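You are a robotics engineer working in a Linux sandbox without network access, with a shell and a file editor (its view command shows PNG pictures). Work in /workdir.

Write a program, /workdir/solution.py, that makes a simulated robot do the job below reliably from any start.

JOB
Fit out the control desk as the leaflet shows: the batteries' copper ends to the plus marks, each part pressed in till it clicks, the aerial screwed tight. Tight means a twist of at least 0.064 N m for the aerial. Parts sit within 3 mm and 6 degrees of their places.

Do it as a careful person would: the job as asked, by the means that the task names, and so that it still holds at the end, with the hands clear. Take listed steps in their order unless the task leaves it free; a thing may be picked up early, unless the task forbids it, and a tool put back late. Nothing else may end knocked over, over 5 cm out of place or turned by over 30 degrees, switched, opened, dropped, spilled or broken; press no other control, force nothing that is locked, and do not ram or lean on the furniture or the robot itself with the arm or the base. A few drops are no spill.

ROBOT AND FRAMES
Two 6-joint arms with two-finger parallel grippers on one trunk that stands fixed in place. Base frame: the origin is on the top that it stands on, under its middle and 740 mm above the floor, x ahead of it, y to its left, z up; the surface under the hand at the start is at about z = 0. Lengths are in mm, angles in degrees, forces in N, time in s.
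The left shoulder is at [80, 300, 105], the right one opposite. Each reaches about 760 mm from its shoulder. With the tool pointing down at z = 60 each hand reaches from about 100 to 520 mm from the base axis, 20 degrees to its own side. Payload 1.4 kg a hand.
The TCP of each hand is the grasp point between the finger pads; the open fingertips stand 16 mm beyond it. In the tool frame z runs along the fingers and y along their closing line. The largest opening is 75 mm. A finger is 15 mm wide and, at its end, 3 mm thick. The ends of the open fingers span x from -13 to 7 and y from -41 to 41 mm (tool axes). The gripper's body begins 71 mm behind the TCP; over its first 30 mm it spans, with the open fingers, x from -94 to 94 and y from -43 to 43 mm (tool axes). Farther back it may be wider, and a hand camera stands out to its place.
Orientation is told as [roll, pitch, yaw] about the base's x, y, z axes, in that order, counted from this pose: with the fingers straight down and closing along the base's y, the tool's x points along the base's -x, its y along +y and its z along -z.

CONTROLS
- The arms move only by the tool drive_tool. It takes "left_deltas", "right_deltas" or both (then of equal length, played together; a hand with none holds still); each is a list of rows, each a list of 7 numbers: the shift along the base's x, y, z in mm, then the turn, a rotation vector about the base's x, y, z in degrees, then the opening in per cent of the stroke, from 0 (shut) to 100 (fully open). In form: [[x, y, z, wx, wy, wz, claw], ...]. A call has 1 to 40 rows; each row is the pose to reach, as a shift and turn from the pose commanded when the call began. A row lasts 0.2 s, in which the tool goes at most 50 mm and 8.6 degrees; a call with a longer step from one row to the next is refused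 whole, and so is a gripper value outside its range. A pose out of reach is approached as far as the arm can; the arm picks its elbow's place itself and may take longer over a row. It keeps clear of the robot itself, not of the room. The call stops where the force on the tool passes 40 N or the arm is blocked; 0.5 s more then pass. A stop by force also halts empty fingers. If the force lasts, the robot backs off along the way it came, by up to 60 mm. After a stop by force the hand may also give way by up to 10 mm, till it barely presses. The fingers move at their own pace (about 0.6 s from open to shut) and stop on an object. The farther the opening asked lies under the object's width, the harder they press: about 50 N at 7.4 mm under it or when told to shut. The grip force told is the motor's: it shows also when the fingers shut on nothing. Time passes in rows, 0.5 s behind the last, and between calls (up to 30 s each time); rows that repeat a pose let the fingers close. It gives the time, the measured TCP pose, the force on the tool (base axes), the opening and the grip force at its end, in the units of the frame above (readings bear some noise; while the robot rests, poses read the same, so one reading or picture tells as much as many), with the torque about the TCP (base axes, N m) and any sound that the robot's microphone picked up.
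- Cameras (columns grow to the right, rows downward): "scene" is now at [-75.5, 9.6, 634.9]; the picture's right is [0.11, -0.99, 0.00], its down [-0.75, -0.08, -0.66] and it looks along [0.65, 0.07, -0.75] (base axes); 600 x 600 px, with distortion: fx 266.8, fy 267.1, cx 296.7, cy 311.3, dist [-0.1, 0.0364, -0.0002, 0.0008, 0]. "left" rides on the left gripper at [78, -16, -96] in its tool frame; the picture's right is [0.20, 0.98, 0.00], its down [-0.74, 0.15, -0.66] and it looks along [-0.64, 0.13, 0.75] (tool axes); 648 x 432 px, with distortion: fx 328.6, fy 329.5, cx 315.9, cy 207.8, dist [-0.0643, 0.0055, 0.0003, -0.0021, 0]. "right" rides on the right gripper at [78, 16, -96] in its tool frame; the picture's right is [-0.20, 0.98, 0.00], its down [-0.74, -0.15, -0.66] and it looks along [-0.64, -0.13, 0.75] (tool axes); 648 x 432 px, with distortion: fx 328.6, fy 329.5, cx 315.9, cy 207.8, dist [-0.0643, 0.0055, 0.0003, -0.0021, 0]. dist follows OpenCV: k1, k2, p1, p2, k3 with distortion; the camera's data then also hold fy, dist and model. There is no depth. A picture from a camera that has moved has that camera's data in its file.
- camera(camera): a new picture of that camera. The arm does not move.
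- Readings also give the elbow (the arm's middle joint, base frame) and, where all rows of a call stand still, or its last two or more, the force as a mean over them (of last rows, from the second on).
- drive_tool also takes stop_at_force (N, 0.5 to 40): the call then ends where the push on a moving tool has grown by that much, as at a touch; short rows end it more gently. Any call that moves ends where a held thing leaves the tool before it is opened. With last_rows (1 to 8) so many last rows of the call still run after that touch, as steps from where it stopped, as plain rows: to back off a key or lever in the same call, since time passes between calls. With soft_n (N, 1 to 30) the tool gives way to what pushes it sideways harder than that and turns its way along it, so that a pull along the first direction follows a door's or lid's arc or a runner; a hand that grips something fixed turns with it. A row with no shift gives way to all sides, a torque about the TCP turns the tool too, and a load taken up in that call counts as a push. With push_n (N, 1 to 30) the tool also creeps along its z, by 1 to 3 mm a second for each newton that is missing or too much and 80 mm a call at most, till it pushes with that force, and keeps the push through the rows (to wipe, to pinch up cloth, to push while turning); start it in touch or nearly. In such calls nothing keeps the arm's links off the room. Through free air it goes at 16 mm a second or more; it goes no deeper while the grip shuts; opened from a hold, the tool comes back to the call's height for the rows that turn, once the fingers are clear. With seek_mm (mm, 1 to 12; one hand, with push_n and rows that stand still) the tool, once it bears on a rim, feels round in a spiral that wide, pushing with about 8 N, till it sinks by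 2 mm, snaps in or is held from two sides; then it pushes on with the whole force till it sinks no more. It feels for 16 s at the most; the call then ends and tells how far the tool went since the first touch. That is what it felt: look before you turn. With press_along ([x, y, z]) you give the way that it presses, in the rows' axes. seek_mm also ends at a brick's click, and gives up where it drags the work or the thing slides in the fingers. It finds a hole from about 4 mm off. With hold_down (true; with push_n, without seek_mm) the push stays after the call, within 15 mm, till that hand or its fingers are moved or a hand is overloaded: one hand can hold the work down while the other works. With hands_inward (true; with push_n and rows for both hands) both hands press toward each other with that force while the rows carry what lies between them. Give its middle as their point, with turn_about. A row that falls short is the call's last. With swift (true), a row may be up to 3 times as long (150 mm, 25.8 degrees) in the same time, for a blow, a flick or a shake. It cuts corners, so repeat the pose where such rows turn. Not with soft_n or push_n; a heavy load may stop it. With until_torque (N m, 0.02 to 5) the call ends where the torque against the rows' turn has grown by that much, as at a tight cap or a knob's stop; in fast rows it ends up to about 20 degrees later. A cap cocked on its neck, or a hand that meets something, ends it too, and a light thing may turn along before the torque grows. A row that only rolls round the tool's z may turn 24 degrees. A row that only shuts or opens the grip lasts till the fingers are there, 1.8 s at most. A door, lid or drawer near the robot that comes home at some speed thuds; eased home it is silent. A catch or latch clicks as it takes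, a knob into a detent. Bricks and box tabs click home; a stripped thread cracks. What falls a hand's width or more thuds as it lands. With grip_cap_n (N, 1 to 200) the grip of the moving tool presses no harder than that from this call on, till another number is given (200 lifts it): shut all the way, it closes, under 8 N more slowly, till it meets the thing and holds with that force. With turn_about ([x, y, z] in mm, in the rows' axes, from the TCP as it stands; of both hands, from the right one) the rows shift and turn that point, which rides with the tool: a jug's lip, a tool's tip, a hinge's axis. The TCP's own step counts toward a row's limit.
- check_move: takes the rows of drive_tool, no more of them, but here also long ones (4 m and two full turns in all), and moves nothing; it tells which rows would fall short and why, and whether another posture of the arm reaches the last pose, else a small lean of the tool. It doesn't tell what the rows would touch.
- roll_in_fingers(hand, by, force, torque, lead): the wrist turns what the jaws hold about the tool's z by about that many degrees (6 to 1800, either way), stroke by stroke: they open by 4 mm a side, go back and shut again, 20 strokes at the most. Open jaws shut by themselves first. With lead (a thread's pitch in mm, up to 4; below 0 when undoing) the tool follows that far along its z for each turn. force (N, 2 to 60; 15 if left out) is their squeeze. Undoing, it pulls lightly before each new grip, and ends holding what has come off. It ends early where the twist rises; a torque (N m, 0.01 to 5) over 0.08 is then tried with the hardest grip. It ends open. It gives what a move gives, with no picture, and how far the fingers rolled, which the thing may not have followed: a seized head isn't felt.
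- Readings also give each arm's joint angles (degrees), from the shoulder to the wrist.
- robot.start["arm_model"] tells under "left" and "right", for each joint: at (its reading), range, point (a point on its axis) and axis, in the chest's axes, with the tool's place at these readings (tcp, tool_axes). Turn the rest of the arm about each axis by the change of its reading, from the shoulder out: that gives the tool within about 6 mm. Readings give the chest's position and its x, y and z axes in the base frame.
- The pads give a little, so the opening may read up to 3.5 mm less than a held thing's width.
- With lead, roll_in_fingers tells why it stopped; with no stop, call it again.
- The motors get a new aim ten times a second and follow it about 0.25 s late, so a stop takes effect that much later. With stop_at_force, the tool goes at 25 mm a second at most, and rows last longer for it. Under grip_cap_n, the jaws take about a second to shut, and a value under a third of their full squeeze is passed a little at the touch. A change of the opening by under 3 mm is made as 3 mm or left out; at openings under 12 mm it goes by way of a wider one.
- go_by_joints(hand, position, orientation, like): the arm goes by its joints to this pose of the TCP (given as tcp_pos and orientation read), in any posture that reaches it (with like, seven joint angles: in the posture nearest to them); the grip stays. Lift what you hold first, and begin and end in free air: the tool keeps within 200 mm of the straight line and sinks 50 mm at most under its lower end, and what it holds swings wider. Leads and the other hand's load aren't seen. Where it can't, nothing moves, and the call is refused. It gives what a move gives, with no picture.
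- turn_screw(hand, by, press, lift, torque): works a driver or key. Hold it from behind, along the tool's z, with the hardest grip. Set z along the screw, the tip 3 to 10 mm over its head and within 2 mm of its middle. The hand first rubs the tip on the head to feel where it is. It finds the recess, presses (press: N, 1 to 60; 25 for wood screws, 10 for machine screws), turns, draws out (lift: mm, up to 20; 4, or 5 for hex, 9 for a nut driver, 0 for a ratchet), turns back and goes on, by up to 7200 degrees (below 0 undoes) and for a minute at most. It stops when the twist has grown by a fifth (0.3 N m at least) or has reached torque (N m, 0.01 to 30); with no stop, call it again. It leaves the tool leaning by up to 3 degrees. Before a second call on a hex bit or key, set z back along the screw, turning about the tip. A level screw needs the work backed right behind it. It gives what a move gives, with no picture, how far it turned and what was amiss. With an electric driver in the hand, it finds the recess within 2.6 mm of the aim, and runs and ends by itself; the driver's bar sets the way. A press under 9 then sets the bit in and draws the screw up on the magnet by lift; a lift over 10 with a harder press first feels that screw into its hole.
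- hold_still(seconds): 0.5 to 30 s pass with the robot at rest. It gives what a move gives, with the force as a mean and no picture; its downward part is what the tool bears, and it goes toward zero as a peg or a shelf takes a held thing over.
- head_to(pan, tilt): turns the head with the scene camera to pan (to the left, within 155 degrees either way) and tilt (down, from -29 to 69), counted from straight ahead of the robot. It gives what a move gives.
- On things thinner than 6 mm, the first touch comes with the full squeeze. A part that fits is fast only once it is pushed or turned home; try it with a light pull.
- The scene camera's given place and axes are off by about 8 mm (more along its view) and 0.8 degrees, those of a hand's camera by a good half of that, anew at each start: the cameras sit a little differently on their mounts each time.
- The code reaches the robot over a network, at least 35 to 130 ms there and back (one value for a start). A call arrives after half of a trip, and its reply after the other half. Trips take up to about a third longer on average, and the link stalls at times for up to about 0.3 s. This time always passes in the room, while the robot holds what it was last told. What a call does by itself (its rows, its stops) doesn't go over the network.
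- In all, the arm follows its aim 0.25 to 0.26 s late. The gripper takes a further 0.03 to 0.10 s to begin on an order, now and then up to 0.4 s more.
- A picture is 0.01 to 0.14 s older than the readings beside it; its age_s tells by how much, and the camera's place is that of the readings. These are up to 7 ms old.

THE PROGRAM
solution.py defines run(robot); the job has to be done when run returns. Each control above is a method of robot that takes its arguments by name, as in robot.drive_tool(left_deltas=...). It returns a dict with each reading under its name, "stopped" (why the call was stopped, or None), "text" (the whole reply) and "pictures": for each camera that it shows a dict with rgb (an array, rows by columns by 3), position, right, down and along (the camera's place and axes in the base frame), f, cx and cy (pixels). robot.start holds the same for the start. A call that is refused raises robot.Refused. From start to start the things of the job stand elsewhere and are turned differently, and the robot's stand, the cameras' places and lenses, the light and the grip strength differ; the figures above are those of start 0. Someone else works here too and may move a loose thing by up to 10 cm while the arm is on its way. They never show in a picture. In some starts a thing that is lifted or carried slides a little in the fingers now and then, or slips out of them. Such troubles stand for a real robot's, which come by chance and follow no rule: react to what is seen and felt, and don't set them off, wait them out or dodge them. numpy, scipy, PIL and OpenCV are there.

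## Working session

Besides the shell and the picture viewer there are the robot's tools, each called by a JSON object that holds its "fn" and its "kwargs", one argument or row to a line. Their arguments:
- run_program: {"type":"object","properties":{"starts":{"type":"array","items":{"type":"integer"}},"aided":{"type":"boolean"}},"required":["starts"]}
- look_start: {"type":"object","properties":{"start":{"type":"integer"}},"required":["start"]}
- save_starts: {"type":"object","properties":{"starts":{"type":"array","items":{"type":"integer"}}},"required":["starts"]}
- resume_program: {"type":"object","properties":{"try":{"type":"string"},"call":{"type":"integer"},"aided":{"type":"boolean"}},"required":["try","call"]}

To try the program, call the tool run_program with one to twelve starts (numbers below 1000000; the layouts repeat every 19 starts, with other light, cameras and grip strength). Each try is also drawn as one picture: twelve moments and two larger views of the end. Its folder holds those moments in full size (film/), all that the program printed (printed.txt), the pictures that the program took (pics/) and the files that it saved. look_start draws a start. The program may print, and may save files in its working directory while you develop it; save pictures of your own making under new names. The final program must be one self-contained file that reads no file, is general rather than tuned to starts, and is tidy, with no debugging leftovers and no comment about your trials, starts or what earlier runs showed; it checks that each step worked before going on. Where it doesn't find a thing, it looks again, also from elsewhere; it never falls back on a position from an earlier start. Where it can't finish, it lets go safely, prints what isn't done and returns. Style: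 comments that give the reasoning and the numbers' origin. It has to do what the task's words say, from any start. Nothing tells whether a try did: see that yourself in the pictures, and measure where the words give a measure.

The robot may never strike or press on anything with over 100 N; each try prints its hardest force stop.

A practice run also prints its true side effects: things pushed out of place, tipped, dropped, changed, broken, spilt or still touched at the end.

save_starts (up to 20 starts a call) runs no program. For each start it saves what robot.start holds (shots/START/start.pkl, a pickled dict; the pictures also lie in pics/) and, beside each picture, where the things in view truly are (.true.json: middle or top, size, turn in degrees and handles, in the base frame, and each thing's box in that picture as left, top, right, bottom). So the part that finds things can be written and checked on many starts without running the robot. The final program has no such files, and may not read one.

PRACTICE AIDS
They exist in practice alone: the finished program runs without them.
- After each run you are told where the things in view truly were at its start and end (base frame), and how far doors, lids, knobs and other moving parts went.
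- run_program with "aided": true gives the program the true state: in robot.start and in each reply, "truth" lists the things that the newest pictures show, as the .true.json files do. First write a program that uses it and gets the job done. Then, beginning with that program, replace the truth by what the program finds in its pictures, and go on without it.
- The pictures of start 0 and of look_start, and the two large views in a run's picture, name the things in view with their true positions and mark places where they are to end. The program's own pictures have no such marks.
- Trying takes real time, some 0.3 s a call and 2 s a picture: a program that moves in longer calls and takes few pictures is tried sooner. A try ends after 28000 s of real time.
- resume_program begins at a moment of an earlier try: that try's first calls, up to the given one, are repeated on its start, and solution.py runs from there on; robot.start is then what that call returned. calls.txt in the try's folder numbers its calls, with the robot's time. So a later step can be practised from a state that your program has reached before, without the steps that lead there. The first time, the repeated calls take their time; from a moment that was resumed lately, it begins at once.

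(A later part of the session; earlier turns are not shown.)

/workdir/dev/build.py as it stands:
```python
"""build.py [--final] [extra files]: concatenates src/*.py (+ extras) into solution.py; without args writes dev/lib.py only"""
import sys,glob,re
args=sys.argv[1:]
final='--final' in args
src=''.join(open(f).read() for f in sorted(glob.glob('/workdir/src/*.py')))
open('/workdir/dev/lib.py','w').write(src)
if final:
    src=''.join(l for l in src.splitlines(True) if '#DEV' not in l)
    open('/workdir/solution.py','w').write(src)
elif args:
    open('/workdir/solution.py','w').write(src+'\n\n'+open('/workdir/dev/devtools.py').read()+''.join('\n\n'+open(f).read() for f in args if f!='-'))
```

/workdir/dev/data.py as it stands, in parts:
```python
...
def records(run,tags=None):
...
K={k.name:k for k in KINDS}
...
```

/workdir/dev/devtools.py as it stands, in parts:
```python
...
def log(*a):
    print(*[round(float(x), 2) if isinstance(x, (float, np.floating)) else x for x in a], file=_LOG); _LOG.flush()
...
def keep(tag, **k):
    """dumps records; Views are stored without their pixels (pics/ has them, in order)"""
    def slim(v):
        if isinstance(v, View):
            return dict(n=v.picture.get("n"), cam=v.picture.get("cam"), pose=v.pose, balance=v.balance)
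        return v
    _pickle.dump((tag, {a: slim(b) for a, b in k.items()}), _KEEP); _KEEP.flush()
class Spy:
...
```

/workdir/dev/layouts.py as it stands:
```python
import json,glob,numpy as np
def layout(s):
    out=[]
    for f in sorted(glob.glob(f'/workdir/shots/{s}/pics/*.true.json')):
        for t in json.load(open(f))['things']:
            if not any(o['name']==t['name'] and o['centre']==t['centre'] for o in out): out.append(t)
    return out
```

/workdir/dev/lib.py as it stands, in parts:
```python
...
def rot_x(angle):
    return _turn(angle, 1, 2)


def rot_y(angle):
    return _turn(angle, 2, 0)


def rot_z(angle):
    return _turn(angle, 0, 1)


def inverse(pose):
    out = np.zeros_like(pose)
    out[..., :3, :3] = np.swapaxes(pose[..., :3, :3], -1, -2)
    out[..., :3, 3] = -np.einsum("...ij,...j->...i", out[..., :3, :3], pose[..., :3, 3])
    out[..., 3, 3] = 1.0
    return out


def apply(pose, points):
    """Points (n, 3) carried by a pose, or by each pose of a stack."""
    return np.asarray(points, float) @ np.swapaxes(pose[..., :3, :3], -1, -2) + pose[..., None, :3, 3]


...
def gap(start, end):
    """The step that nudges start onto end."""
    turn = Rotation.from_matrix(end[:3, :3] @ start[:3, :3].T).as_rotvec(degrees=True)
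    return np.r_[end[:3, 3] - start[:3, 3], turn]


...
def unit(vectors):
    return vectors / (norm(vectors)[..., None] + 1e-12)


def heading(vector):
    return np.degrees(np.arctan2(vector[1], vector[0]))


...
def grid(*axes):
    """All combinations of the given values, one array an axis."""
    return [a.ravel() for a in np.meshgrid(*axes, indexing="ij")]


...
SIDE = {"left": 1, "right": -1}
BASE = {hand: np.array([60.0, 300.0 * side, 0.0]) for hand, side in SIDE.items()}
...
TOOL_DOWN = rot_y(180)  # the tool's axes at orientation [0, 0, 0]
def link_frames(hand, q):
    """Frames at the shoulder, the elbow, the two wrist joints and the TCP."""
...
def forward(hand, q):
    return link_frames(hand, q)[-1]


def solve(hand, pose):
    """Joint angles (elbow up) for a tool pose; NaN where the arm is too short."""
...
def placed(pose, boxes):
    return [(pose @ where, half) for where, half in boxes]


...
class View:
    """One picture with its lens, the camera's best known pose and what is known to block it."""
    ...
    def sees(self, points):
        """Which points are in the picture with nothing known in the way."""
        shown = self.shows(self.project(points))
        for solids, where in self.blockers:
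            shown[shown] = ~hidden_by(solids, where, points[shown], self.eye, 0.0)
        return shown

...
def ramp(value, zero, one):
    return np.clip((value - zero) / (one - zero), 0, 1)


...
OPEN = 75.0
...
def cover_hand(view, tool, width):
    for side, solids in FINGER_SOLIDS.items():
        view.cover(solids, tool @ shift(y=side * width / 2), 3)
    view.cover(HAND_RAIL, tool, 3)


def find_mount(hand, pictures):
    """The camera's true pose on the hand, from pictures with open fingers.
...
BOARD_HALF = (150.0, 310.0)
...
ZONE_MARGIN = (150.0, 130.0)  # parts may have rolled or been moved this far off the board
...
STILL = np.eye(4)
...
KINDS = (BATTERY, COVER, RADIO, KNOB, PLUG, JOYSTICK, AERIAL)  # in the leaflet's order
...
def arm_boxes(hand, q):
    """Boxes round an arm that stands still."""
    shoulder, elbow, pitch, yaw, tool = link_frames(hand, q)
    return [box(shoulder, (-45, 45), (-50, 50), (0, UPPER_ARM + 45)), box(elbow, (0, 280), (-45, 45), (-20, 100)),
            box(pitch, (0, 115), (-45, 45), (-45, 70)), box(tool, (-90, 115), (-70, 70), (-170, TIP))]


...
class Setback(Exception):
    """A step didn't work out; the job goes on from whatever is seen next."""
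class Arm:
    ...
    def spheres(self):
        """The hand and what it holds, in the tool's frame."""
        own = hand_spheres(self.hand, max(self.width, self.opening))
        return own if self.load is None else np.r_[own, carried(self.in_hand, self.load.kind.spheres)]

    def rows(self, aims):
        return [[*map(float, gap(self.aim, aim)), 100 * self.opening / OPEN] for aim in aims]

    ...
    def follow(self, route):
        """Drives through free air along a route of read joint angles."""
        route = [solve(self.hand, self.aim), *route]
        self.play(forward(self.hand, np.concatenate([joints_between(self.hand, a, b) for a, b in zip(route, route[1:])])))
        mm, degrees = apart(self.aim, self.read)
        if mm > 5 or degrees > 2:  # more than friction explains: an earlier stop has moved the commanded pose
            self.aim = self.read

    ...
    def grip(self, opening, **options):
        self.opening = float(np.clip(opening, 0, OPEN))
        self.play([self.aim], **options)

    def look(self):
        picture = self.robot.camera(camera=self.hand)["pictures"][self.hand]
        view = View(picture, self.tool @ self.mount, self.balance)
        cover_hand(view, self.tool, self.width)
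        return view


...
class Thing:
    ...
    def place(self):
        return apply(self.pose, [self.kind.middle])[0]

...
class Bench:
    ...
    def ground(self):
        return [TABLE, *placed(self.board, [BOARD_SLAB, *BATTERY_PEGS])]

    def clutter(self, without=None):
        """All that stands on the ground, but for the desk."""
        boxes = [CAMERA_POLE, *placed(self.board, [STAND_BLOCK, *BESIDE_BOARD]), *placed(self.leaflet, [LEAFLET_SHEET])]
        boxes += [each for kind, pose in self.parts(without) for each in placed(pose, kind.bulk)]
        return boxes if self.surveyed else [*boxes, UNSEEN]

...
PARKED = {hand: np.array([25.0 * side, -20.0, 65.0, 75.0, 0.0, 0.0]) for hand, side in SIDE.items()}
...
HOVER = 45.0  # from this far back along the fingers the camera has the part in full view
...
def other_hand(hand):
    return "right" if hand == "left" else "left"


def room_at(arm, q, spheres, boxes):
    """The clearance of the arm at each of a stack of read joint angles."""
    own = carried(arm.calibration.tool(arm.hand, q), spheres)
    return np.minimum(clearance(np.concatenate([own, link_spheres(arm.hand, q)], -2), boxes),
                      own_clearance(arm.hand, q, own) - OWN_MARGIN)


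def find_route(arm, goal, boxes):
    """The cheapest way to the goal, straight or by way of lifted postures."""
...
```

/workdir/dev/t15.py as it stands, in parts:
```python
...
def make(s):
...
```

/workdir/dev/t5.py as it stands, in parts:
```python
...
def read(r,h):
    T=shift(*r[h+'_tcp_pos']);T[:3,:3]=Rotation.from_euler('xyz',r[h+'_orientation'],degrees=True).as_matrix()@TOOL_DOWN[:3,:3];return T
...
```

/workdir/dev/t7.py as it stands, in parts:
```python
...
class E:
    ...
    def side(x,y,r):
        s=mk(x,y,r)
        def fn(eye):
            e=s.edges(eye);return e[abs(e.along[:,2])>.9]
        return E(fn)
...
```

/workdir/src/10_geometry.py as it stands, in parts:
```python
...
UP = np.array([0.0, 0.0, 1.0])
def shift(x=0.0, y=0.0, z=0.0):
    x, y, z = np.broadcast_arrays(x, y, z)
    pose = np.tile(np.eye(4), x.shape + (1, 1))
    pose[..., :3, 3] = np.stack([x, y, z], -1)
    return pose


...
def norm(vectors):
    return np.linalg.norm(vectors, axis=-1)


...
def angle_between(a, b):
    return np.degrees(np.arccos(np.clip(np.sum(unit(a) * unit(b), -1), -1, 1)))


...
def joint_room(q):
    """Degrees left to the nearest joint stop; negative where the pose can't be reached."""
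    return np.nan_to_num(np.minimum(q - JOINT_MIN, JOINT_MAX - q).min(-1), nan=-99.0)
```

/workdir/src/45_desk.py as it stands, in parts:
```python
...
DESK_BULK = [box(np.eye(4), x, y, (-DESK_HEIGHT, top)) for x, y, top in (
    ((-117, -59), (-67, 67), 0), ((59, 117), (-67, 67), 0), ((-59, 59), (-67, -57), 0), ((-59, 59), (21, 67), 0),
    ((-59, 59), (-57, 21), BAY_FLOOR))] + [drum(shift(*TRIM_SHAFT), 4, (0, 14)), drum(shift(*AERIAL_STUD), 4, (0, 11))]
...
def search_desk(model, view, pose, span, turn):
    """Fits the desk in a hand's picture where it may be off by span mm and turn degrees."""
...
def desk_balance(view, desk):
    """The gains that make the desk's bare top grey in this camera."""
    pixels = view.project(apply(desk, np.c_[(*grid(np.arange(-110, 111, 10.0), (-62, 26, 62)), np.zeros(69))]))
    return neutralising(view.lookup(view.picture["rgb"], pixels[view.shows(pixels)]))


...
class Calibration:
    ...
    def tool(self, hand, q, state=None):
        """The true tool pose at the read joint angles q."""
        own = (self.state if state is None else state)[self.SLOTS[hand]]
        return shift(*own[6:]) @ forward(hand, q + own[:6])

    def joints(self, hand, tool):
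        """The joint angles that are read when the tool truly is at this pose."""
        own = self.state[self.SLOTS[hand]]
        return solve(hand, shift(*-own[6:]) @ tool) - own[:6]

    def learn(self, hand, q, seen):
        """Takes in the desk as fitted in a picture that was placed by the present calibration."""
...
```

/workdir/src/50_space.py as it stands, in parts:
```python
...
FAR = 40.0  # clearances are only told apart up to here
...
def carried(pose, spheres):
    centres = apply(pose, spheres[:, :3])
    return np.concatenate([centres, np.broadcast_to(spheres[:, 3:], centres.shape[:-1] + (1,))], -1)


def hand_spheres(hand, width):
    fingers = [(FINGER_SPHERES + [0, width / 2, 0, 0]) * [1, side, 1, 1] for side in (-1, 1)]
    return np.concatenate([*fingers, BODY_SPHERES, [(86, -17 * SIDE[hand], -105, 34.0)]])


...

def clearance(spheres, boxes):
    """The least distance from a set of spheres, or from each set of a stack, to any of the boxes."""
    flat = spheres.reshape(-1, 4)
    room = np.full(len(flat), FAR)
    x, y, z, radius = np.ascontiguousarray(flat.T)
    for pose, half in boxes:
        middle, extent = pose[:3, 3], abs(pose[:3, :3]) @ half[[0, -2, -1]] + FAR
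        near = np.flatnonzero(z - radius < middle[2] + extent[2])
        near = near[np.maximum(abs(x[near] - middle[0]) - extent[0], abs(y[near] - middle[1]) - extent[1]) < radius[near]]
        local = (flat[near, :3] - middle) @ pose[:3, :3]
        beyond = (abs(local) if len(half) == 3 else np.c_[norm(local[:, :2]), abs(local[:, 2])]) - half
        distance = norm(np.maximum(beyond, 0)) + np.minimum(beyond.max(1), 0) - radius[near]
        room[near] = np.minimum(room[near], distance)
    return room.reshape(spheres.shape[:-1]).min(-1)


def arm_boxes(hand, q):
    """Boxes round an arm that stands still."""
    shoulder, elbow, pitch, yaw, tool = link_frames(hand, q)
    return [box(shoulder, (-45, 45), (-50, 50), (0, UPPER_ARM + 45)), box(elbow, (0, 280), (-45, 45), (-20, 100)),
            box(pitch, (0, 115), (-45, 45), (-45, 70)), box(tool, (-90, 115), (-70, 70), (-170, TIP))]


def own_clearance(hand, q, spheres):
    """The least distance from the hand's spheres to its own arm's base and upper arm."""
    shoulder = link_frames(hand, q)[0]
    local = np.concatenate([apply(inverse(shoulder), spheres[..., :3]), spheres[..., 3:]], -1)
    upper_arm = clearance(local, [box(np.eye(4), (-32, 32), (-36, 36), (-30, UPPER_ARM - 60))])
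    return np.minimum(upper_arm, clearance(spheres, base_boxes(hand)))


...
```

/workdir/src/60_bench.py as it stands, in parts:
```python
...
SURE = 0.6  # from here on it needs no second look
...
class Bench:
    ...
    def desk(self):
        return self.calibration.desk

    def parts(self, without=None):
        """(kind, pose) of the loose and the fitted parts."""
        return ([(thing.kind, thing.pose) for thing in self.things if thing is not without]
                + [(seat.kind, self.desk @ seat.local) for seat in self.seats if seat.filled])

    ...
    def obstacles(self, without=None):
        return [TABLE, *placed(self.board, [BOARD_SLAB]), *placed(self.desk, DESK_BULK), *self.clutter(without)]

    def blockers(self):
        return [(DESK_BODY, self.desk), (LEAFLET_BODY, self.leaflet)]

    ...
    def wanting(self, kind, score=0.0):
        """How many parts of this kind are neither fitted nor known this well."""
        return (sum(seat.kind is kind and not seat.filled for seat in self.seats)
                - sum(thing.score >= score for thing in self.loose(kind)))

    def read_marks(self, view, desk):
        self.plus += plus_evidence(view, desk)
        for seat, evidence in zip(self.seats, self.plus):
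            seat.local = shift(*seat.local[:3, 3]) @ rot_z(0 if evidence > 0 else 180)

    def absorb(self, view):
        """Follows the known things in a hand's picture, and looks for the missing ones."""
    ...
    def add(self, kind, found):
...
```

```bash
kill -- -$(cat /tmp/bash_jobs.1000/a02fc6f2686c/pid); cd /workdir && python3 - <<'E'
p='src/50_space.py';s=open(p).read()
a=s.index('def clearance');b=s.index('def arm_boxes')
s=s[:a]+'''def clearance(spheres, boxes, far=FAR):
    """The least distance from a set of spheres, or from each set of a stack, to any of the boxes; far at the most."""
    flat = spheres.reshape(-1, 4)
    room, low, bottom = np.full(len(flat), float(far)), np.arange(len(flat)), flat[:, 2] - flat[:, 3]
    extents = [abs(pose[:3, :3]) @ half[[0, -2, -1]] + far for pose, half in boxes]
    for (pose, half), extent in sorted(zip(boxes, extents), key=lambda each: -each[0][0][2, 3] - each[1][2]):
        middle = pose[:3, 3]
        low = low[bottom[low] < middle[2] + extent[2]]  # the boxes come tallest first
        near = low[abs(flat[low, 1] - middle[1]) - flat[low, 3] < extent[1]]
        near = near[abs(flat[near, 0] - middle[0]) - flat[near, 3] < extent[0]]
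        local = (flat[near, :3] - middle) @ pose[:3, :3]
        beyond = (abs(local) if len(half) == 3 else np.c_[norm(local[:, :2]), abs(local[:, 2])]) - half
        distance = norm(np.maximum(beyond, 0)) + np.minimum(beyond.max(1), 0) - flat[near, 3]
        room[near] = np.minimum(room[near], distance)
    return room.reshape(spheres.shape[:-1]).min(-1)


'''+s[b:]
open(p,'w').write(s)
p='src/10_geometry.py';s=open(p).read()
s=s.replace("return np.linalg.norm(vectors, axis=-1)",'return np.sqrt(np.einsum("...i,...i", vectors, vectors))')
open(p,'w').write(s)
E
python3 dev/build.py; cd dev; cat > t16.py <<'E'
from t15 import *
def why(b,arm,T,w,th):
    stops=np.concatenate([T[None]@shift(z=[0,-12,-26,-HOVER]),shift(z=[20,45])@T[None]]);q=b.calibration.joints(arm.hand,stops)
    sp=carried(stops,hand_spheres(arm.hand,w+8));o=f'{arm.hand[0]} lean {angle_between(T[:3,2],-UP):.0f} spare {joint_room(q).min():.0f} q{q[0].round(0)}'
    if np.isfinite(q).all(): o+=f' own {own_clearance(arm.hand,q,sp).min():.0f}'
    for n,bx in(('gr',b.ground()),('desk',placed(b.desk,DESK_BULK)),('clut',b.clutter(th))):
        c=clearance(sp[:,:,None],bx);o+=f' {n} {c.min():.0f}@{c.min(0).argmin()}'
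    return o
s=int(sys.argv[1]);b,arms=make(s);name=sys.argv[2];xy=np.array(list(map(float,sys.argv[3:5])))
order=[k.name[:3] for k in KINDS];th=min(b.things,key=lambda t:norm(t.place[:2]-xy));b.things=[t for t in b.things if KINDS.index(t.kind)>KINDS.index(th.kind) or t is th];k=th.kind
n=0
for arm in arms:
  for h in range(len(k.holds)):
    TT=th.pose@k.twins@k.holds[h];ok=[T for T in TT if angle_between(T[:3,2],-UP)<50 and abs(T[2,1])<.1]
    for T in ok:
        if (arm.hand=='left')==(xy[1]>0) and n<int(name): print(h,why(b,arm,T,k.widths[h],th));n+=1
E
for a in "0 4 314 -232" "7 4 249 -221" "8 4 260 -222" "1 2 172 333" "5 6 171 -342" "6 6 220 -289" "5 4 396 -107"; do echo $a; python3 t16.py $a; done
```

```text
0 4 314 -232
5 r lean 45 spare -47 q[   6.   35.   91.   97.   16. -164.] own 40 gr 0@85 desk 40@0 clut 40@0
7 r lean 35 spare -43 q[   8.   25.  100.   87.   14. -160.] own 40 gr 1@0 desk 40@0 clut 40@0
15 r lean 45 spare -22 q[ 3. 53. 74. 97. 13. 14.] own 40 gr 3@65 desk 40@0 clut 40@0
17 r lean 35 spare -11 q[ 4. 43. 83. 87. 11. 17.] own 40 gr 4@37 desk 40@0 clut 40@0
7 4 249 -221
5 r lean 45 spare -48 q[  12.   23.  109.   91.   15. -164.] own 40 gr -4@85 desk 40@0 clut 27@27
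7 r lean 35 spare -44 q[  14.   14.  116.   83.   14. -160.] own 40 gr 1@0 desk 40@0 clut 29@43
15 r lean 45 spare -9 q[ 8. 41. 96. 87. 13. 13.] own 40 gr 3@65 desk 40@0 clut 19@61
17 r lean 35 spare -1 q[  9.  32. 103.  79.  11.  16.] own 40 gr 4@37 desk 40@0 clut 22@61
8 4 260 -222
5 r lean 45 spare -43 q[ 35.  23. 108.  90. -20. 158.] own 40 gr -4@85 desk -13@85 clut 4@78
7 r lean 35 spare -37 q[ 32.  14. 115.  81. -18. 153.] own 40 gr 1@0 desk 8@85 clut 9@11
15 r lean 45 spare -8 q[ 40.  40.  97.  85. -17. -18.] own 39 gr 3@65 desk -6@70 clut -11@73
17 r lean 35 spare -0 q[ 38.  31. 103.  78. -14. -22.] own 40 gr 4@37 desk 9@70 clut -14@73
1 2 172 333
0 l lean 0 spare 12 q[ -6. -37. 152.  65.  -0.  87.] own -21 gr 3@0 desk 40@0 clut 21@85
1 l lean 12 spare 13 q[-23. -31. 153.  63.  11.  69.] own -21 gr 2@4 desk 40@0 clut 40@0
5 6 171 -342
5 r lean 46 spare -44 q[  6.   5. 132.  84. -20. 159.] own 34 gr -5@85 desk 40@0 clut -3@3
6 r lean 46 spare 3 q[ 12.  25. 124.  74. -16. -16.] own 3 gr 2@65 desk 38@70 clut -3@38
7 r lean 36 spare -38 q[  1.  -6. 137.  80. -18. 152.] own 21 gr 1@0 desk 40@0 clut -3@3
8 r lean 36 spare 7 q[ 10.  15. 129.  70. -14. -20.] own 1 gr 4@37 desk 40@0 clut -3@38
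9 r lean 21 spare -25 q[ -9. -22. 144.  73. -14. 139.] own -1 gr 2@0 desk 40@0 clut -2@3
10 r lean 21 spare 13 q[  6.  -1. 136.  64.  -9. -26.] own -7 gr 4@37 desk 40@0 clut -2@36
6 6 220 -289
5 r lean 46 spare 11 q[ 47. -39. 157.  56. -45.  81.] own -22 gr 1@0 desk 40@0 clut -7@39
6 r lean 46 spare 14 q[ 78. -10. 161.  52. -40. -56.] own -22 gr 2@29 desk 40@0 clut -5@17
7 r lean 36 spare 18 q[ 32. -41. 155.  52. -33.  65.] own -14 gr 1@0 desk 40@0 clut -5@39
8 r lean 36 spare 14 q[ 69. -25. 161.  55. -34. -70.] own -25 gr 4@37 desk 40@0 clut -6@11
9 r lean 21 spare 23 q[ 14. -34. 150.  51. -16.  49.] own 12 gr 2@0 desk 40@0 clut -4@35
10 r lean 21 spare 16 q[ 50. -37. 157.  58. -20. -93.] own -22 gr 4@37 desk 40@0 clut -4@10
5 4 396 -107
7 r lean 49 spare -99 q[ 31.  nan  nan  nan  -3. 178.] gr 2@85 desk 40@0 clut -61@85
8 r lean 49 spare -99 q[31. nan nan nan -2. -2.] gr 5@62 desk 40@0 clut -50@83
9 r lean 34 spare -99 q[ 30.  51.  56. 107.  -2. 177.] gr 8@0 desk 40@0 clut -43@85
10 r lean 34 spare -99 q[31. nan nan nan -2. -3.] gr 10@37 desk 40@0 clut -26@66
```

```bash
cd /workdir && cat > src/70_surveying.py <<'E'


# ---------------------------------------------------------------------------
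# Getting about and looking round
# ---------------------------------------------------------------------------


class Surveyor:
    """Moves the arms through free air, calibrates them on the desk and finds the loose parts."""

    def __init__(self, robot):
        self.robot = robot
        self.bench = self.first_look()
        self.arms = [Arm(robot, hand, self.bench.calibration) for hand in SIDE]
        self.lookouts = {}

    def first_look(self):
        return Bench(self.robot.start["pictures"]["scene"])

    def other(self, arm):
        return self.arms[arm is self.arms[0]]

    def travel(self, arm, q):
        """One arm works at a time; the other waits high up on its own side."""
        idle = self.other(arm)
        if abs(idle.q - PARKED[idle.hand]).max() > 5:
            self.park(idle)
        arm.follow(find_route(arm, q, self.bench.obstacles(arm.load) + arm_boxes(idle.hand, idle.q)))

    def park(self, arm):
        idle = self.other(arm)
        arm.follow(find_route(arm, PARKED[arm.hand], self.bench.obstacles(arm.load) + arm_boxes(idle.hand, idle.q)))

    def clear_postures(self, arm, tools, margin):
        """The joint angles of those tool poses that are in easy reach and have this much room."""
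        q = self.bench.calibration.joints(arm.hand, tools)
        q = q[joint_room(q) > 5]
        idle = other_hand(arm.hand)
        boxes = self.bench.obstacles() + arm_boxes(idle, PARKED[idle])
        return q[room_at(arm, q, hand_spheres(arm.hand, OPEN), boxes) > margin] if len(q) else q

    def calibrate(self, arm):
        """Three pictures of the desk from different sides give the arm's joint offsets and the camera's mount."""
        bench, calibration = self.bench, self.bench.calibration
        pictures = [self.robot.start["pictures"][arm.hand]]
        yaw, tilt = grid(np.arange(-180, 180, 15.0), (0, -15, -25))
        postures = self.clear_postures(arm, shift(*bench.desk[:3, 3]) @ rot_z(yaw) @ rot_y(tilt) @ TOOL_DOWN @ shift(z=-105), 12)
        sights = unit((forward(arm.hand, postures) @ arm.mount)[:, :3, 3] - bench.desk[:3, 3])
        arm.mount = find_mount(arm.hand, pictures)[0]
        tried, views = [], []
        while len(views) < 3:
            if len(tried) >= min(7, len(postures)):
                raise Setback(f"the {arm.hand} hand's camera doesn't find the desk")
            effort = abs(postures - arm.q).sum(1) / 3000
            tried.append(np.argmin(effort + (sights @ sights[tried].T).max(1) if tried else effort))
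            self.travel(arm, postures[tried[-1]])
            view = arm.look()
            pictures.append(view.picture)
            seen = search_desk(bench.outline, view, bench.desk, *((15, 2.5) if views else (39, 7.5)))
            log("  desk", gap(bench.desk, seen.pose), seen.share, seen.count)  #DEV
            if seen.share > 0.6 and seen.count > 100:
                before = bench.desk
                calibration.learn(arm.hand, arm.q, seen)
                bench.move_all(bench.desk @ inverse(before))
                views.append((view.picture, inverse(seen.pose) @ view.pose, arm.tool))
        first = View(views[0][0], bench.desk @ views[0][1])
        cover_hand(first, first.pose @ inverse(arm.mount), OPEN)
        arm.balance = desk_balance(first, bench.desk)
        log("  mount", gap(arm.mount, find_mount(arm.hand, pictures)[0]), find_mount(arm.hand, pictures)[1], arm.balance.round(2).tolist())  #DEV
        for picture, from_desk, _ in views:
            view = View(picture, bench.desk @ from_desk, arm.balance)
            cover_hand(view, view.pose @ inverse(arm.mount), OPEN)
            bench.read_marks(view, bench.desk)
            bench.absorb(view)

    def plan_lookouts(self, arm, spots):
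        """Postures from which the hand's camera looks down on the bench, and which spots each one shows well."""
        x, y, yaw, pitch = grid(np.arange(60, 480, 70.0), SIDE[arm.hand] * np.arange(-60, 440, 70.0),
                                np.arange(-180, 180, 45.0), (0.0, 22.0))
        tools = shift(x, y, 160) @ rot_z(yaw) @ rot_y(pitch) @ TOOL_DOWN
        postures = self.clear_postures(arm, tools, 20)
        view = View(self.robot.start["pictures"][arm.hand], arm.mount)
        cover_hand(view, STILL, OPEN)
        view.blocked = cv2.dilate(view.blocked, np.ones((31, 31), np.uint8))  # room for the rest of a part
        view.blocked[:25] = view.blocked[-25:] = view.blocked[:, :25] = view.blocked[:, -25:] = 1
        view.blockers, shown = self.bench.blockers(), []
        for view.pose in self.bench.calibration.tool(arm.hand, postures) @ arm.mount:
            shown.append(view.sees(spots) * ramp(norm(spots - view.eye), 430, 320))
        return postures, np.array(shown)

    def survey(self, kinds, limit, near=None):
        """Looks round until all parts of these kinds are found, starting about the place near."""
        bench = self.bench
        half = np.add(BOARD_HALF, ZONE_MARGIN)
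        local = np.c_[(*grid(np.arange(-half[0], 200, 30), np.arange(-half[1], half[1], 30)),)]
        spots = apply(bench.board, np.c_[local, np.full(len(local), 5)])
        interest = np.where((abs(local) < np.add(BOARD_HALF, 20)).all(1), 1.0, 0.25)
        if near is not None:
            interest *= 1 + 9 * (norm(spots - near) < 130)  # things are moved by 10 cm at the most
        lookouts = [self.plan_lookouts(arm, spots) for arm in self.arms]
        for _ in range(limit):
            if not any(bench.wanting(kind, SURE) for kind in kinds):
                break
            weights = interest * any(bench.wanting(kind) for kind in kinds)
            for thing in bench.things:
                if thing.score < SURE and thing.kind in kinds:
                    weights[norm(spots - thing.place) < 35] += 10
            choices = []
            for arm, (postures, shown) in zip(self.arms, lookouts):
                effort = 150 + abs(postures - arm.q).max(1) + 150 * (abs(self.other(arm).q - PARKED[other_hand(arm.hand)]).max() > 5)
                worth = shown @ weights / effort
                choices.append((worth.max(), worth.argmax(), arm, postures, shown))
            _, best, arm, postures, shown = max(choices, key=lambda choice: choice[0])
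            interest *= 1 - 0.85 * shown[best]
            # The next look should come from somewhere else.
            shown *= np.minimum(abs(postures - postures[best]).max(1) / 80, 1)[:, None]
            self.travel(arm, postures[best])
            bench.absorb(arm.look())
E
python3 - <<'E'
p='/workdir/src/60_bench.py';s=open(p).read()
s=s.replace("    def parts(self, without=None):","""    def move_all(self, change):
        \"\"\"The calibration has shifted the frame in which everything was placed.\"\"\"
        self.board, self.leaflet = change @ self.board, change @ self.leaflet
        for thing in self.things:
            thing.pose = change @ thing.pose

    def parts(self, without=None):""")
open(p,'w').write(s)
E
cat > dev/exp4.py <<'E'
def dump(b,tag):
    keep(tag,board=b.board,leaflet=b.leaflet,cal=b.calibration.state,plus=b.plus,things=[(t.kind.name,t.pose,t.score,t.range) for t in b.things],filled=[s.filled for s in b.seats])
def run(robot):
    robot=Spy(robot);t0=_time.process_time();S=Surveyor(robot);b=S.bench
    for arm in S.arms: S.calibrate(arm)
    log('calibrated',robot.t,_time.process_time()-t0)
    S.survey(KINDS,14);b.surveyed=True;dump(b,'survey');keep('arms',mounts=[a.mount for a in S.arms],bal=[a.balance for a in S.arms])
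    print('t',robot.t,'cpu %.0f'%(_time.process_time()-t0),'pics',robot.pics,'plus',b.plus,'wanting',[(k.name,b.wanting(k),b.wanting(k,SURE)) for k in KINDS if b.wanting(k,SURE)])
    if PROBE:
        L=S.arms[0];rng=np.random.default_rng(int(b.desk[0,3]*100));n=0
        S.travel(L,b.calibration.joints('left',shift(300,300,140)@TOOL_DOWN))
        while n<PROBE:
            if n%100==0: L.grip((75,25,45)[n//100%3])
            T=shift(rng.uniform(130,260),300,rng.uniform(5,110))@rot_z(rng.uniform(-120,120))@rot_y(rng.normal()*18)@rot_x(rng.normal()*12)@TOOL_DOWN
            q=solve('left',T)
            if joint_room(q)<3 or own_clearance('left',q,carried(T,hand_spheres('left',40)))>39: continue
            n+=1;r=robot.r.check_move(left_deltas=L.rows([T]));keep('probe',T=T,q=q,text=r['text'],start=L.aim,width=L.width)
E
echo "PROBE=300" > dev/flag.py; python3 dev/build.py dev/flag.py dev/exp4.py
```

```text
(no output)
```

{"fn": "run_program", "kwargs": {
  "starts": [0,5]
}}

```text
start 0: the program ran to its end; ended at 81 s after 322 calls; force stops 0; side effects: none; picture: runs/010_start0/film.png
truly, at the start (base frame, mm): control desk middle [324.0, 73.0, 35.0], turned -104.0 degrees; battery middle [202.0, 290.0, 16.0], turned -54.0 degrees; battery middle [256.0, 244.0, 16.0], turned 89.0 degrees; battery middle [302.0, 244.0, 16.0], turned -91.0 degrees; battery middle [453.0, 67.0, 16.0], turned -37.0 degrees; battery cover middle [401.0, -240.0, 20.0], turned 95.0 degrees; radio module middle [314.0, -232.0, 22.0], turned 74.0 degrees; trim knob middle [234.0, -121.0, 19.0], turned 106.0 degrees; arming plug middle [246.0, -191.0, 18.0], turned 28.0 degrees; joystick module middle [439.0, 241.0, 25.0], turned -14.0 degrees; joystick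 module middle [313.0, -109.0, 25.0], turned 133.0 degrees; aerial middle [352.0, 316.0, 55.0], turned -91.0 degrees; teal t-shirt middle [293.0, -461.0, 32.0], its own corners (two of the hem, then the upper outer ends) [[214.0, -465.0, 1.0], [286.0, -457.0, 1.0], [342.0, -559.0, 1.0], [238.0, -384.0, 1.0]], the middle of its top edge [377.0, -483.0, 5.0], 21% lying open; radio board middle [318.0, 38.0, 12.0], turned -91.0 degrees; duster middle [281.0, 564.0, 18.0], its own corners [[375.0, 616.0, 5.0], [372.0, 529.0, 10.0], [190.0, 557.0, 1.0], [243.0, 650.0, 1.0]], 25% lying open; control desk leaflet middle [602.0, 43.0, 133.0], turned -88.0 degrees
truly, at the end (base frame, mm): control desk middle [324.0, 73.0, 35.0], turned -104.0 degrees; battery middle [202.0, 290.0, 16.0], turned -54.0 degrees; battery middle [256.0, 244.0, 16.0], turned 89.0 degrees; battery middle [302.0, 244.0, 16.0], turned -91.0 degrees; battery middle [453.0, 67.0, 16.0], turned -37.0 degrees; battery cover middle [401.0, -240.0, 20.0], turned 95.0 degrees; radio module middle [314.0, -232.0, 22.0], turned 74.0 degrees; trim knob middle [234.0, -121.0, 19.0], turned 106.0 degrees; arming plug middle [246.0, -191.0, 18.0], turned 28.0 degrees; joystick module middle [439.0, 241.0, 25.0], turned -14.0 degrees; joystick module middle [313.0, -109.0, 25.0], turned 133.0 degrees; aerial middle [352.0, 316.0, 55.0], turned -91.0 degrees; duster middle [281.0, 564.0, 18.0], its own corners [[375.0, 616.0, 5.0], [372.0, 529.0, 10.0], [190.0, 557.0, 1.0], [243.0, 650.0, 1.0]], 25% lying open; radio board middle [318.0, 38.0, 12.0], turned -91.0 degrees; teal t-shirt middle [293.0, -461.0, 32.0], its own corners (two of the hem, then the upper outer ends) [[214.0, -465.0, 1.0], [286.0, -457.0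, 1.0], [342.0, -559.0, 1.0], [238.0, -384.0, 1.0]], the middle of its top edge [377.0, -483.0, 5.0], 21% lying open; control desk leaflet middle [602.0, 43.0, 133.0], turned -88.0 degrees
t 44.4 cpu 15 pics 7 plus [3.2 3.3 3.2 2.9] wanting []

start 5: the program ran to its end; ended at 117 s after 337 calls; force stops 0; side effects: none; picture: runs/010_start5/film.png
truly, at the start (base frame, mm): control desk middle [208.0, -41.0, 35.0], turned -33.0 degrees; battery middle [128.0, 152.0, 16.0], turned 28.0 degrees; battery middle [191.0, 239.0, 16.0], turned 116.0 degrees; battery middle [378.0, 77.0, 16.0], turned -101.0 degrees; battery middle [309.0, 148.0, 16.0], turned 43.0 degrees; battery cover middle [345.0, -282.0, 20.0], turned -87.0 degrees; radio module middle [242.0, -321.0, 26.0], turned -75.0 degrees; trim knob middle [162.0, -230.0, 19.0], turned -90.0 degrees; arming plug middle [171.0, -342.0, 18.0], turned 124.0 degrees; joystick module middle [399.0, -26.0, 25.0], turned -110.0 degrees; joystick module middle [396.0, -107.0, 25.0], turned 124.0 degrees; aerial middle [300.0, 218.0, 55.0], turned -90.0 degrees; duster middle [231.0, 464.0, 18.0], its own corners [[325.0, 516.0, 5.0], [322.0, 429.0, 10.0], [140.0, 457.0, 1.0], [193.0, 550.0, 1.0]], 25% lying open; radio board middle [270.0, -60.0, 12.0], turned -90.0 degrees; teal t-shirt middle [243.0, -561.0, 32.0], its own corners (two of the hem, then the upper outer ends) [[164.0, -565.0, 1.0], [236.0, -557.0, 1.0], [292.0, -659.0, 1.0], [188.0, -484.0, 1.0]], the middle of its top edge [327.0, -583.0, 5.0], 21% lying open; control desk leaflet middle [552.0, 5.0, 133.0], turned -91.0 degrees
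truly, at the end (base frame, mm): control desk middle [208.0, -41.0, 35.0], turned -33.0 degrees; battery middle [128.0, 152.0, 16.0], turned 28.0 degrees; battery middle [191.0, 239.0, 16.0], turned 116.0 degrees; battery middle [378.0, 77.0, 16.0], turned -101.0 degrees; battery middle [309.0, 148.0, 16.0], turned 43.0 degrees; battery cover middle [345.0, -282.0, 20.0], turned -87.0 degrees; radio module middle [242.0, -321.0, 26.0], turned -75.0 degrees; trim knob middle [162.0, -230.0, 19.0], turned -90.0 degrees; arming plug middle [171.0, -342.0, 18.0], turned 124.0 degrees; joystick module middle [399.0, -26.0, 25.0], turned -110.0 degrees; joystick module middle [396.0, -107.0, 25.0], turned 124.0 degrees; aerial middle [300.0, 218.0, 55.0], turned -90.0 degrees; duster middle [231.0, 464.0, 18.0], its own corners [[325.0, 516.0, 5.0], [322.0, 429.0, 10.0], [140.0, 457.0, 1.0], [193.0, 550.0, 1.0]], 25% lying open; control desk leaflet middle [552.0, 5.0, 133.0], turned -91.0 degrees; radio board middle [270.0, -60.0, 12.0], turned -90.0 degrees; teal t-shirt middle [243.0, -561.0, 32.0], its own corners (two of the hem, then the upper outer ends) [[164.0, -565.0, 1.0], [236.0, -557.0, 1.0], [292.0, -659.0, 1.0], [188.0, -484.0, 1.0]], the middle of its top edge [327.0, -583.0, 5.0], 21% lying open
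t 75.0 cpu 16 pics 12 plus [3.1 2.6 3.6 3.4] wanting []
```

```bash
cd /workdir/dev; grep -v '#' ../runs/010_start5/dev.txt | cut -c1-110 | head -40; cat > t17.py <<'E'
from data import *
from layouts import layout
import re
from scipy.optimize import minimize
PR=[]
for s in(0,5):
    R=records(f'010_start{s}');k=R[0][1];L=layout(s);PR+=[k for t,k in R if t=='probe']
    for n,P,sc,r in k['things']:
        c=apply(P,[K[n].middle])[0];t=min((t for t in L if t['name']==n),key=lambda t:norm(c-t['centre']))
        if t['tilt']>80: print(n,c-t['centre'],'true yaw',t['yaw'],'x %.0f z %.0f'%(heading(P[:2,0]),heading(P[:2,2])),round(sc,2))
pickle.dump(PR,open('probe2.pkl','wb'))
PR=[k for k in PR if 'joint' not in k['text']];hit=np.array(['body' in k['text'] for k in PR]);T=np.array([k['T'] for k in PR]);Q=solve('left',T);W=np.array([k['width'] for k in PR])
own=np.array([own_clearance('left',q,carried(t,hand_spheres('left',w))) for q,t,w in zip(Q,T,W)])
for lo in range(-50,41,10): m=(own>=lo)&(own<lo+10);print(lo,m.sum(),hit[m].sum(),end=' | ')
E
python3 t17.py
```

```text
scene [202.7 -45.4 -33.2] 0.7 0.79
  desk [ 3.5 -5.6  6.2 -2.1 -0.6  0.6] 0.94 352.44
  desk [-0.7  1.1 -2.1  0.3  0.5 -0.2] 0.95 362.66
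  desk [ 0.  -0.5 -0.3 -0.  -0.2  0.1] 0.96 371.56
  mount [-0.   0.1  0.1  0.   0.   0. ] 0.97 [0.95, 1.0, 1.08]
    found battery [ 401.5 -109.3   16.1] up [-0. -0.  1.] 0.45 NEW
    found battery [375.4  75.7  15.4] up [-0.  0.  1.] 0.84 NEW
    found battery cover [ 341.2 -291.4   19.6] up [-0. -0.  1.] 0.78 NEW
    found radio module [ 234.8 -322.2   27. ] up [-0. -0. -1.] 0.61 NEW
    found joystick module [ 379.9 -114.9   24.4] up [-0.  1. -0.] 0.46 NEW
    found joystick module [392.2 -27.6  26.3] up [-0.  1. -0.] 0.83 NEW
    found trim knob [ 156.1 -229.3   19. ] up [0. 0. 1.] 0.81 NEW
    found joystick module [ 391.7 -109.9   20.4] up [ 0.   1.  -0.3] 0.6 again
  desk [ 4.6  8.   3.2  1.5 -0.6 -1.8] 0.9 373.4
  desk [ 2.9 -3.2  1.2 -0.6 -0.5 -0. ] 0.96 314.26
  desk [-0.7 -1.9 -0.6 -0.1 -0.  -0.2] 0.89 297.44
  mount [-0.1  0.1  0.1  0.1  0.   0. ] 0.96 [1.0, 1.0, 1.0]
    found battery [375.9  77.6  16.5] up [ 0. -0.  1.] 0.96 again
    found battery [403.4 -21.8  16.1] up [0. 0. 1.] 0.47 NEW
    found battery [125.7 150.9  16.6] up [-0.  0.  1.] 0.97 NEW
    found battery [ 394.4 -103.8   15.6] up [-0.  0.  1.] 0.47 again
    found aerial [298.4 220.1  54.4] up [-0. -0.  1.] 0.96 NEW
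    found battery [124.6 153.1  14.5] up [-0.  0.  1.] 0.93 again
    found battery [375.6  78.6  17. ] up [ 0. -0.  1.] 0.93 again
calibrated 37.9 12.44
    found arming plug [ 170.1 -343.3   17.4] up [-0.  1. -0.] 0.5 NEW
    found battery [374.8  73.6  14.2] up [0. 0. 1.] 0.92 again
    found arming plug [ 169.5 -344.2   20.1] up [-0.  1. -0.] 0.49 again
    found battery [396.  -28.   15.1] up [0. 0. 1.] 0.46 again
    found battery [ 397.8 -104.    14.6] up [0. 0. 1.] 0.49 again
    found battery [126.9 154.2  16.8] up [ 0. -0.  1.] 0.59 again
    found battery [304.7 148.8  16.1] up [-0.  0.  1.] 0.98 NEW
    found battery [183.3 247.7  15.5] up [-0.3 -0.   0.9] 0.75 NEW
    found battery [375.   80.2  15.4] up [ 0. -0.  1.] 0.96 again
    found battery [124.5 152.6  16.4] up [ 0. -0.  1.] 0.96 again
    found arming plug [ 164.9 -346.5   17.9] up [ 0.  1. -0.] 0.61 again
radio module [-6.8 -0.1 -0.9] true yaw 74.0 x 74 z -16 0.73
arming plug [-10.4   0.6  -0.7] true yaw 28.0 x -141 z 129 0.63
joystick module [-6.1 -1.7 -1.8] true yaw 133.0 x -135 z 135 0.99
joystick module [-10.8   3.7  -1.4] true yaw -14.0 x 75 z -15 0.91
joystick module [-1.8 -1.1 -2. ] true yaw 124.0 x -137 z 133 0.6
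joystick module [-3.4 -1.6 -0.9] true yaw -110.0 x -31 z -121 0.83
arming plug [-6.1 -4.5 -0.1] true yaw 124.0 x 123 z 33 0.61
-50 20 20 | -40 44 44 | -30 85 74 | -20 83 50 | -10 98 30 | 0 73 5 | 10 68 0 | 20 67 0 | 30 47 0 | 40 0 0 | 
```

```bash
cd /workdir/dev; cat > t17.py <<'E'
from data import *
PR=[k for k in pickle.load(open('probe2.pkl','rb')) if 'joint' not in k['text']]
hit=np.array(['body' in k['text'] for k in PR]);T=np.array([k['T'] for k in PR]);Q=solve('left',T);W=np.array([k['width'] for k in PR])
sh=link_frames('left',Q)[0]
def seg(P,a,b):
    d=b-a;t=np.clip(np.sum((P-a)*d,-1)/np.sum(d*d,-1),0,1);return norm(P-a-t[...,None]*d)
def dist(p):
    pts=np.array([(p[0],0,p[1]),(p[2],-17,p[3]),(p[4],p[5],p[6]),(p[4],-p[5],p[6]),(0,0,0)]);r=np.array([p[7],p[8],p[9],p[9],p[10]])
    P=apply(T,pts);a=apply(sh,[(p[11],0,p[12])]);b=apply(sh,[(p[11],0,264)])
    d1=seg(P,a,b)-r;d2=seg(P,BASE['left']+[p[15],0,0],BASE['left']+[p[15],0,p[13]])-r-p[14]
    return np.concatenate([d1,d2],1)
loss=lambda p:np.logaddexp(0,np.where(hit,1,-1)*dist(p).min(1)/2).mean()
from scipy.optimize import minimize
best=None;rng=np.random.default_rng(0)
for i in range(6):
    p0=np.array([-44,-110,86,-105,-40,50,-72,75,65,55,40,0,0,80,10,0.])+rng.normal(size=16)*8
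    r=minimize(lambda p:loss(p)+1e-5*np.sum((p-p0)**2),p0,method='Powell',options=dict(maxfev=6000));d=dist(r.x)
    print(round(r.fun,3),((d.min(1)<0)!=hit).sum(),r.x.round(0),np.bincount(d[hit].argmin(1),minlength=10))
own=np.array([own_clearance('left',q,carried(t,hand_spheres('left',w))) for q,t,w in zip(Q,T,W)]);print(((own<-10)!=hit).sum(),len(hit))
E
python3 t17.py
```

```text
0.215 42 [ -25.  -72.   71. -124.  -20.   41.  -78.   91.   59.   58.   35.   13.    5.   78.   16.    5.] [67 97 27 25  0  8  3  9  2  0]
0.197 44 [ -48. -113.   75. -122.  -11.   35.  -70.   78.   66.   72.   34.    2.    6.   77.    7.    6.] [  1 107  60  48   0   0   2  12   8   0]
0.195 44 [ -28.  -78.   72. -121.  -45.   34.  -65.   98.   60.   60.   54.   11.    9.   74.    7.   14.] [120  97   0   0   0  18   2   0   0   1]
0.18 40 [ -30.  -99.   73. -125.  -14.   28.  -75.   78.   61.   74.   31.   10.    9.   67.   17.    1.] [  1 100  63  49   0   0   2  12  11   0]
0.203 40 [ -27.  -75.   72. -123.  -15.   28.  -78.   93.   60.   72.   55.   12.    9.   86.    9.   10.] [21 96 50 44  0  5  3 11  7  1]
0.189 43 [ -28.  -86.   69. -128.  -48.   43.  -68.   96.   58.   50.   38.   17.   17.   74.   16.    6.] [125  96   0   0   0  14   3   0   0   0]
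79 600
```

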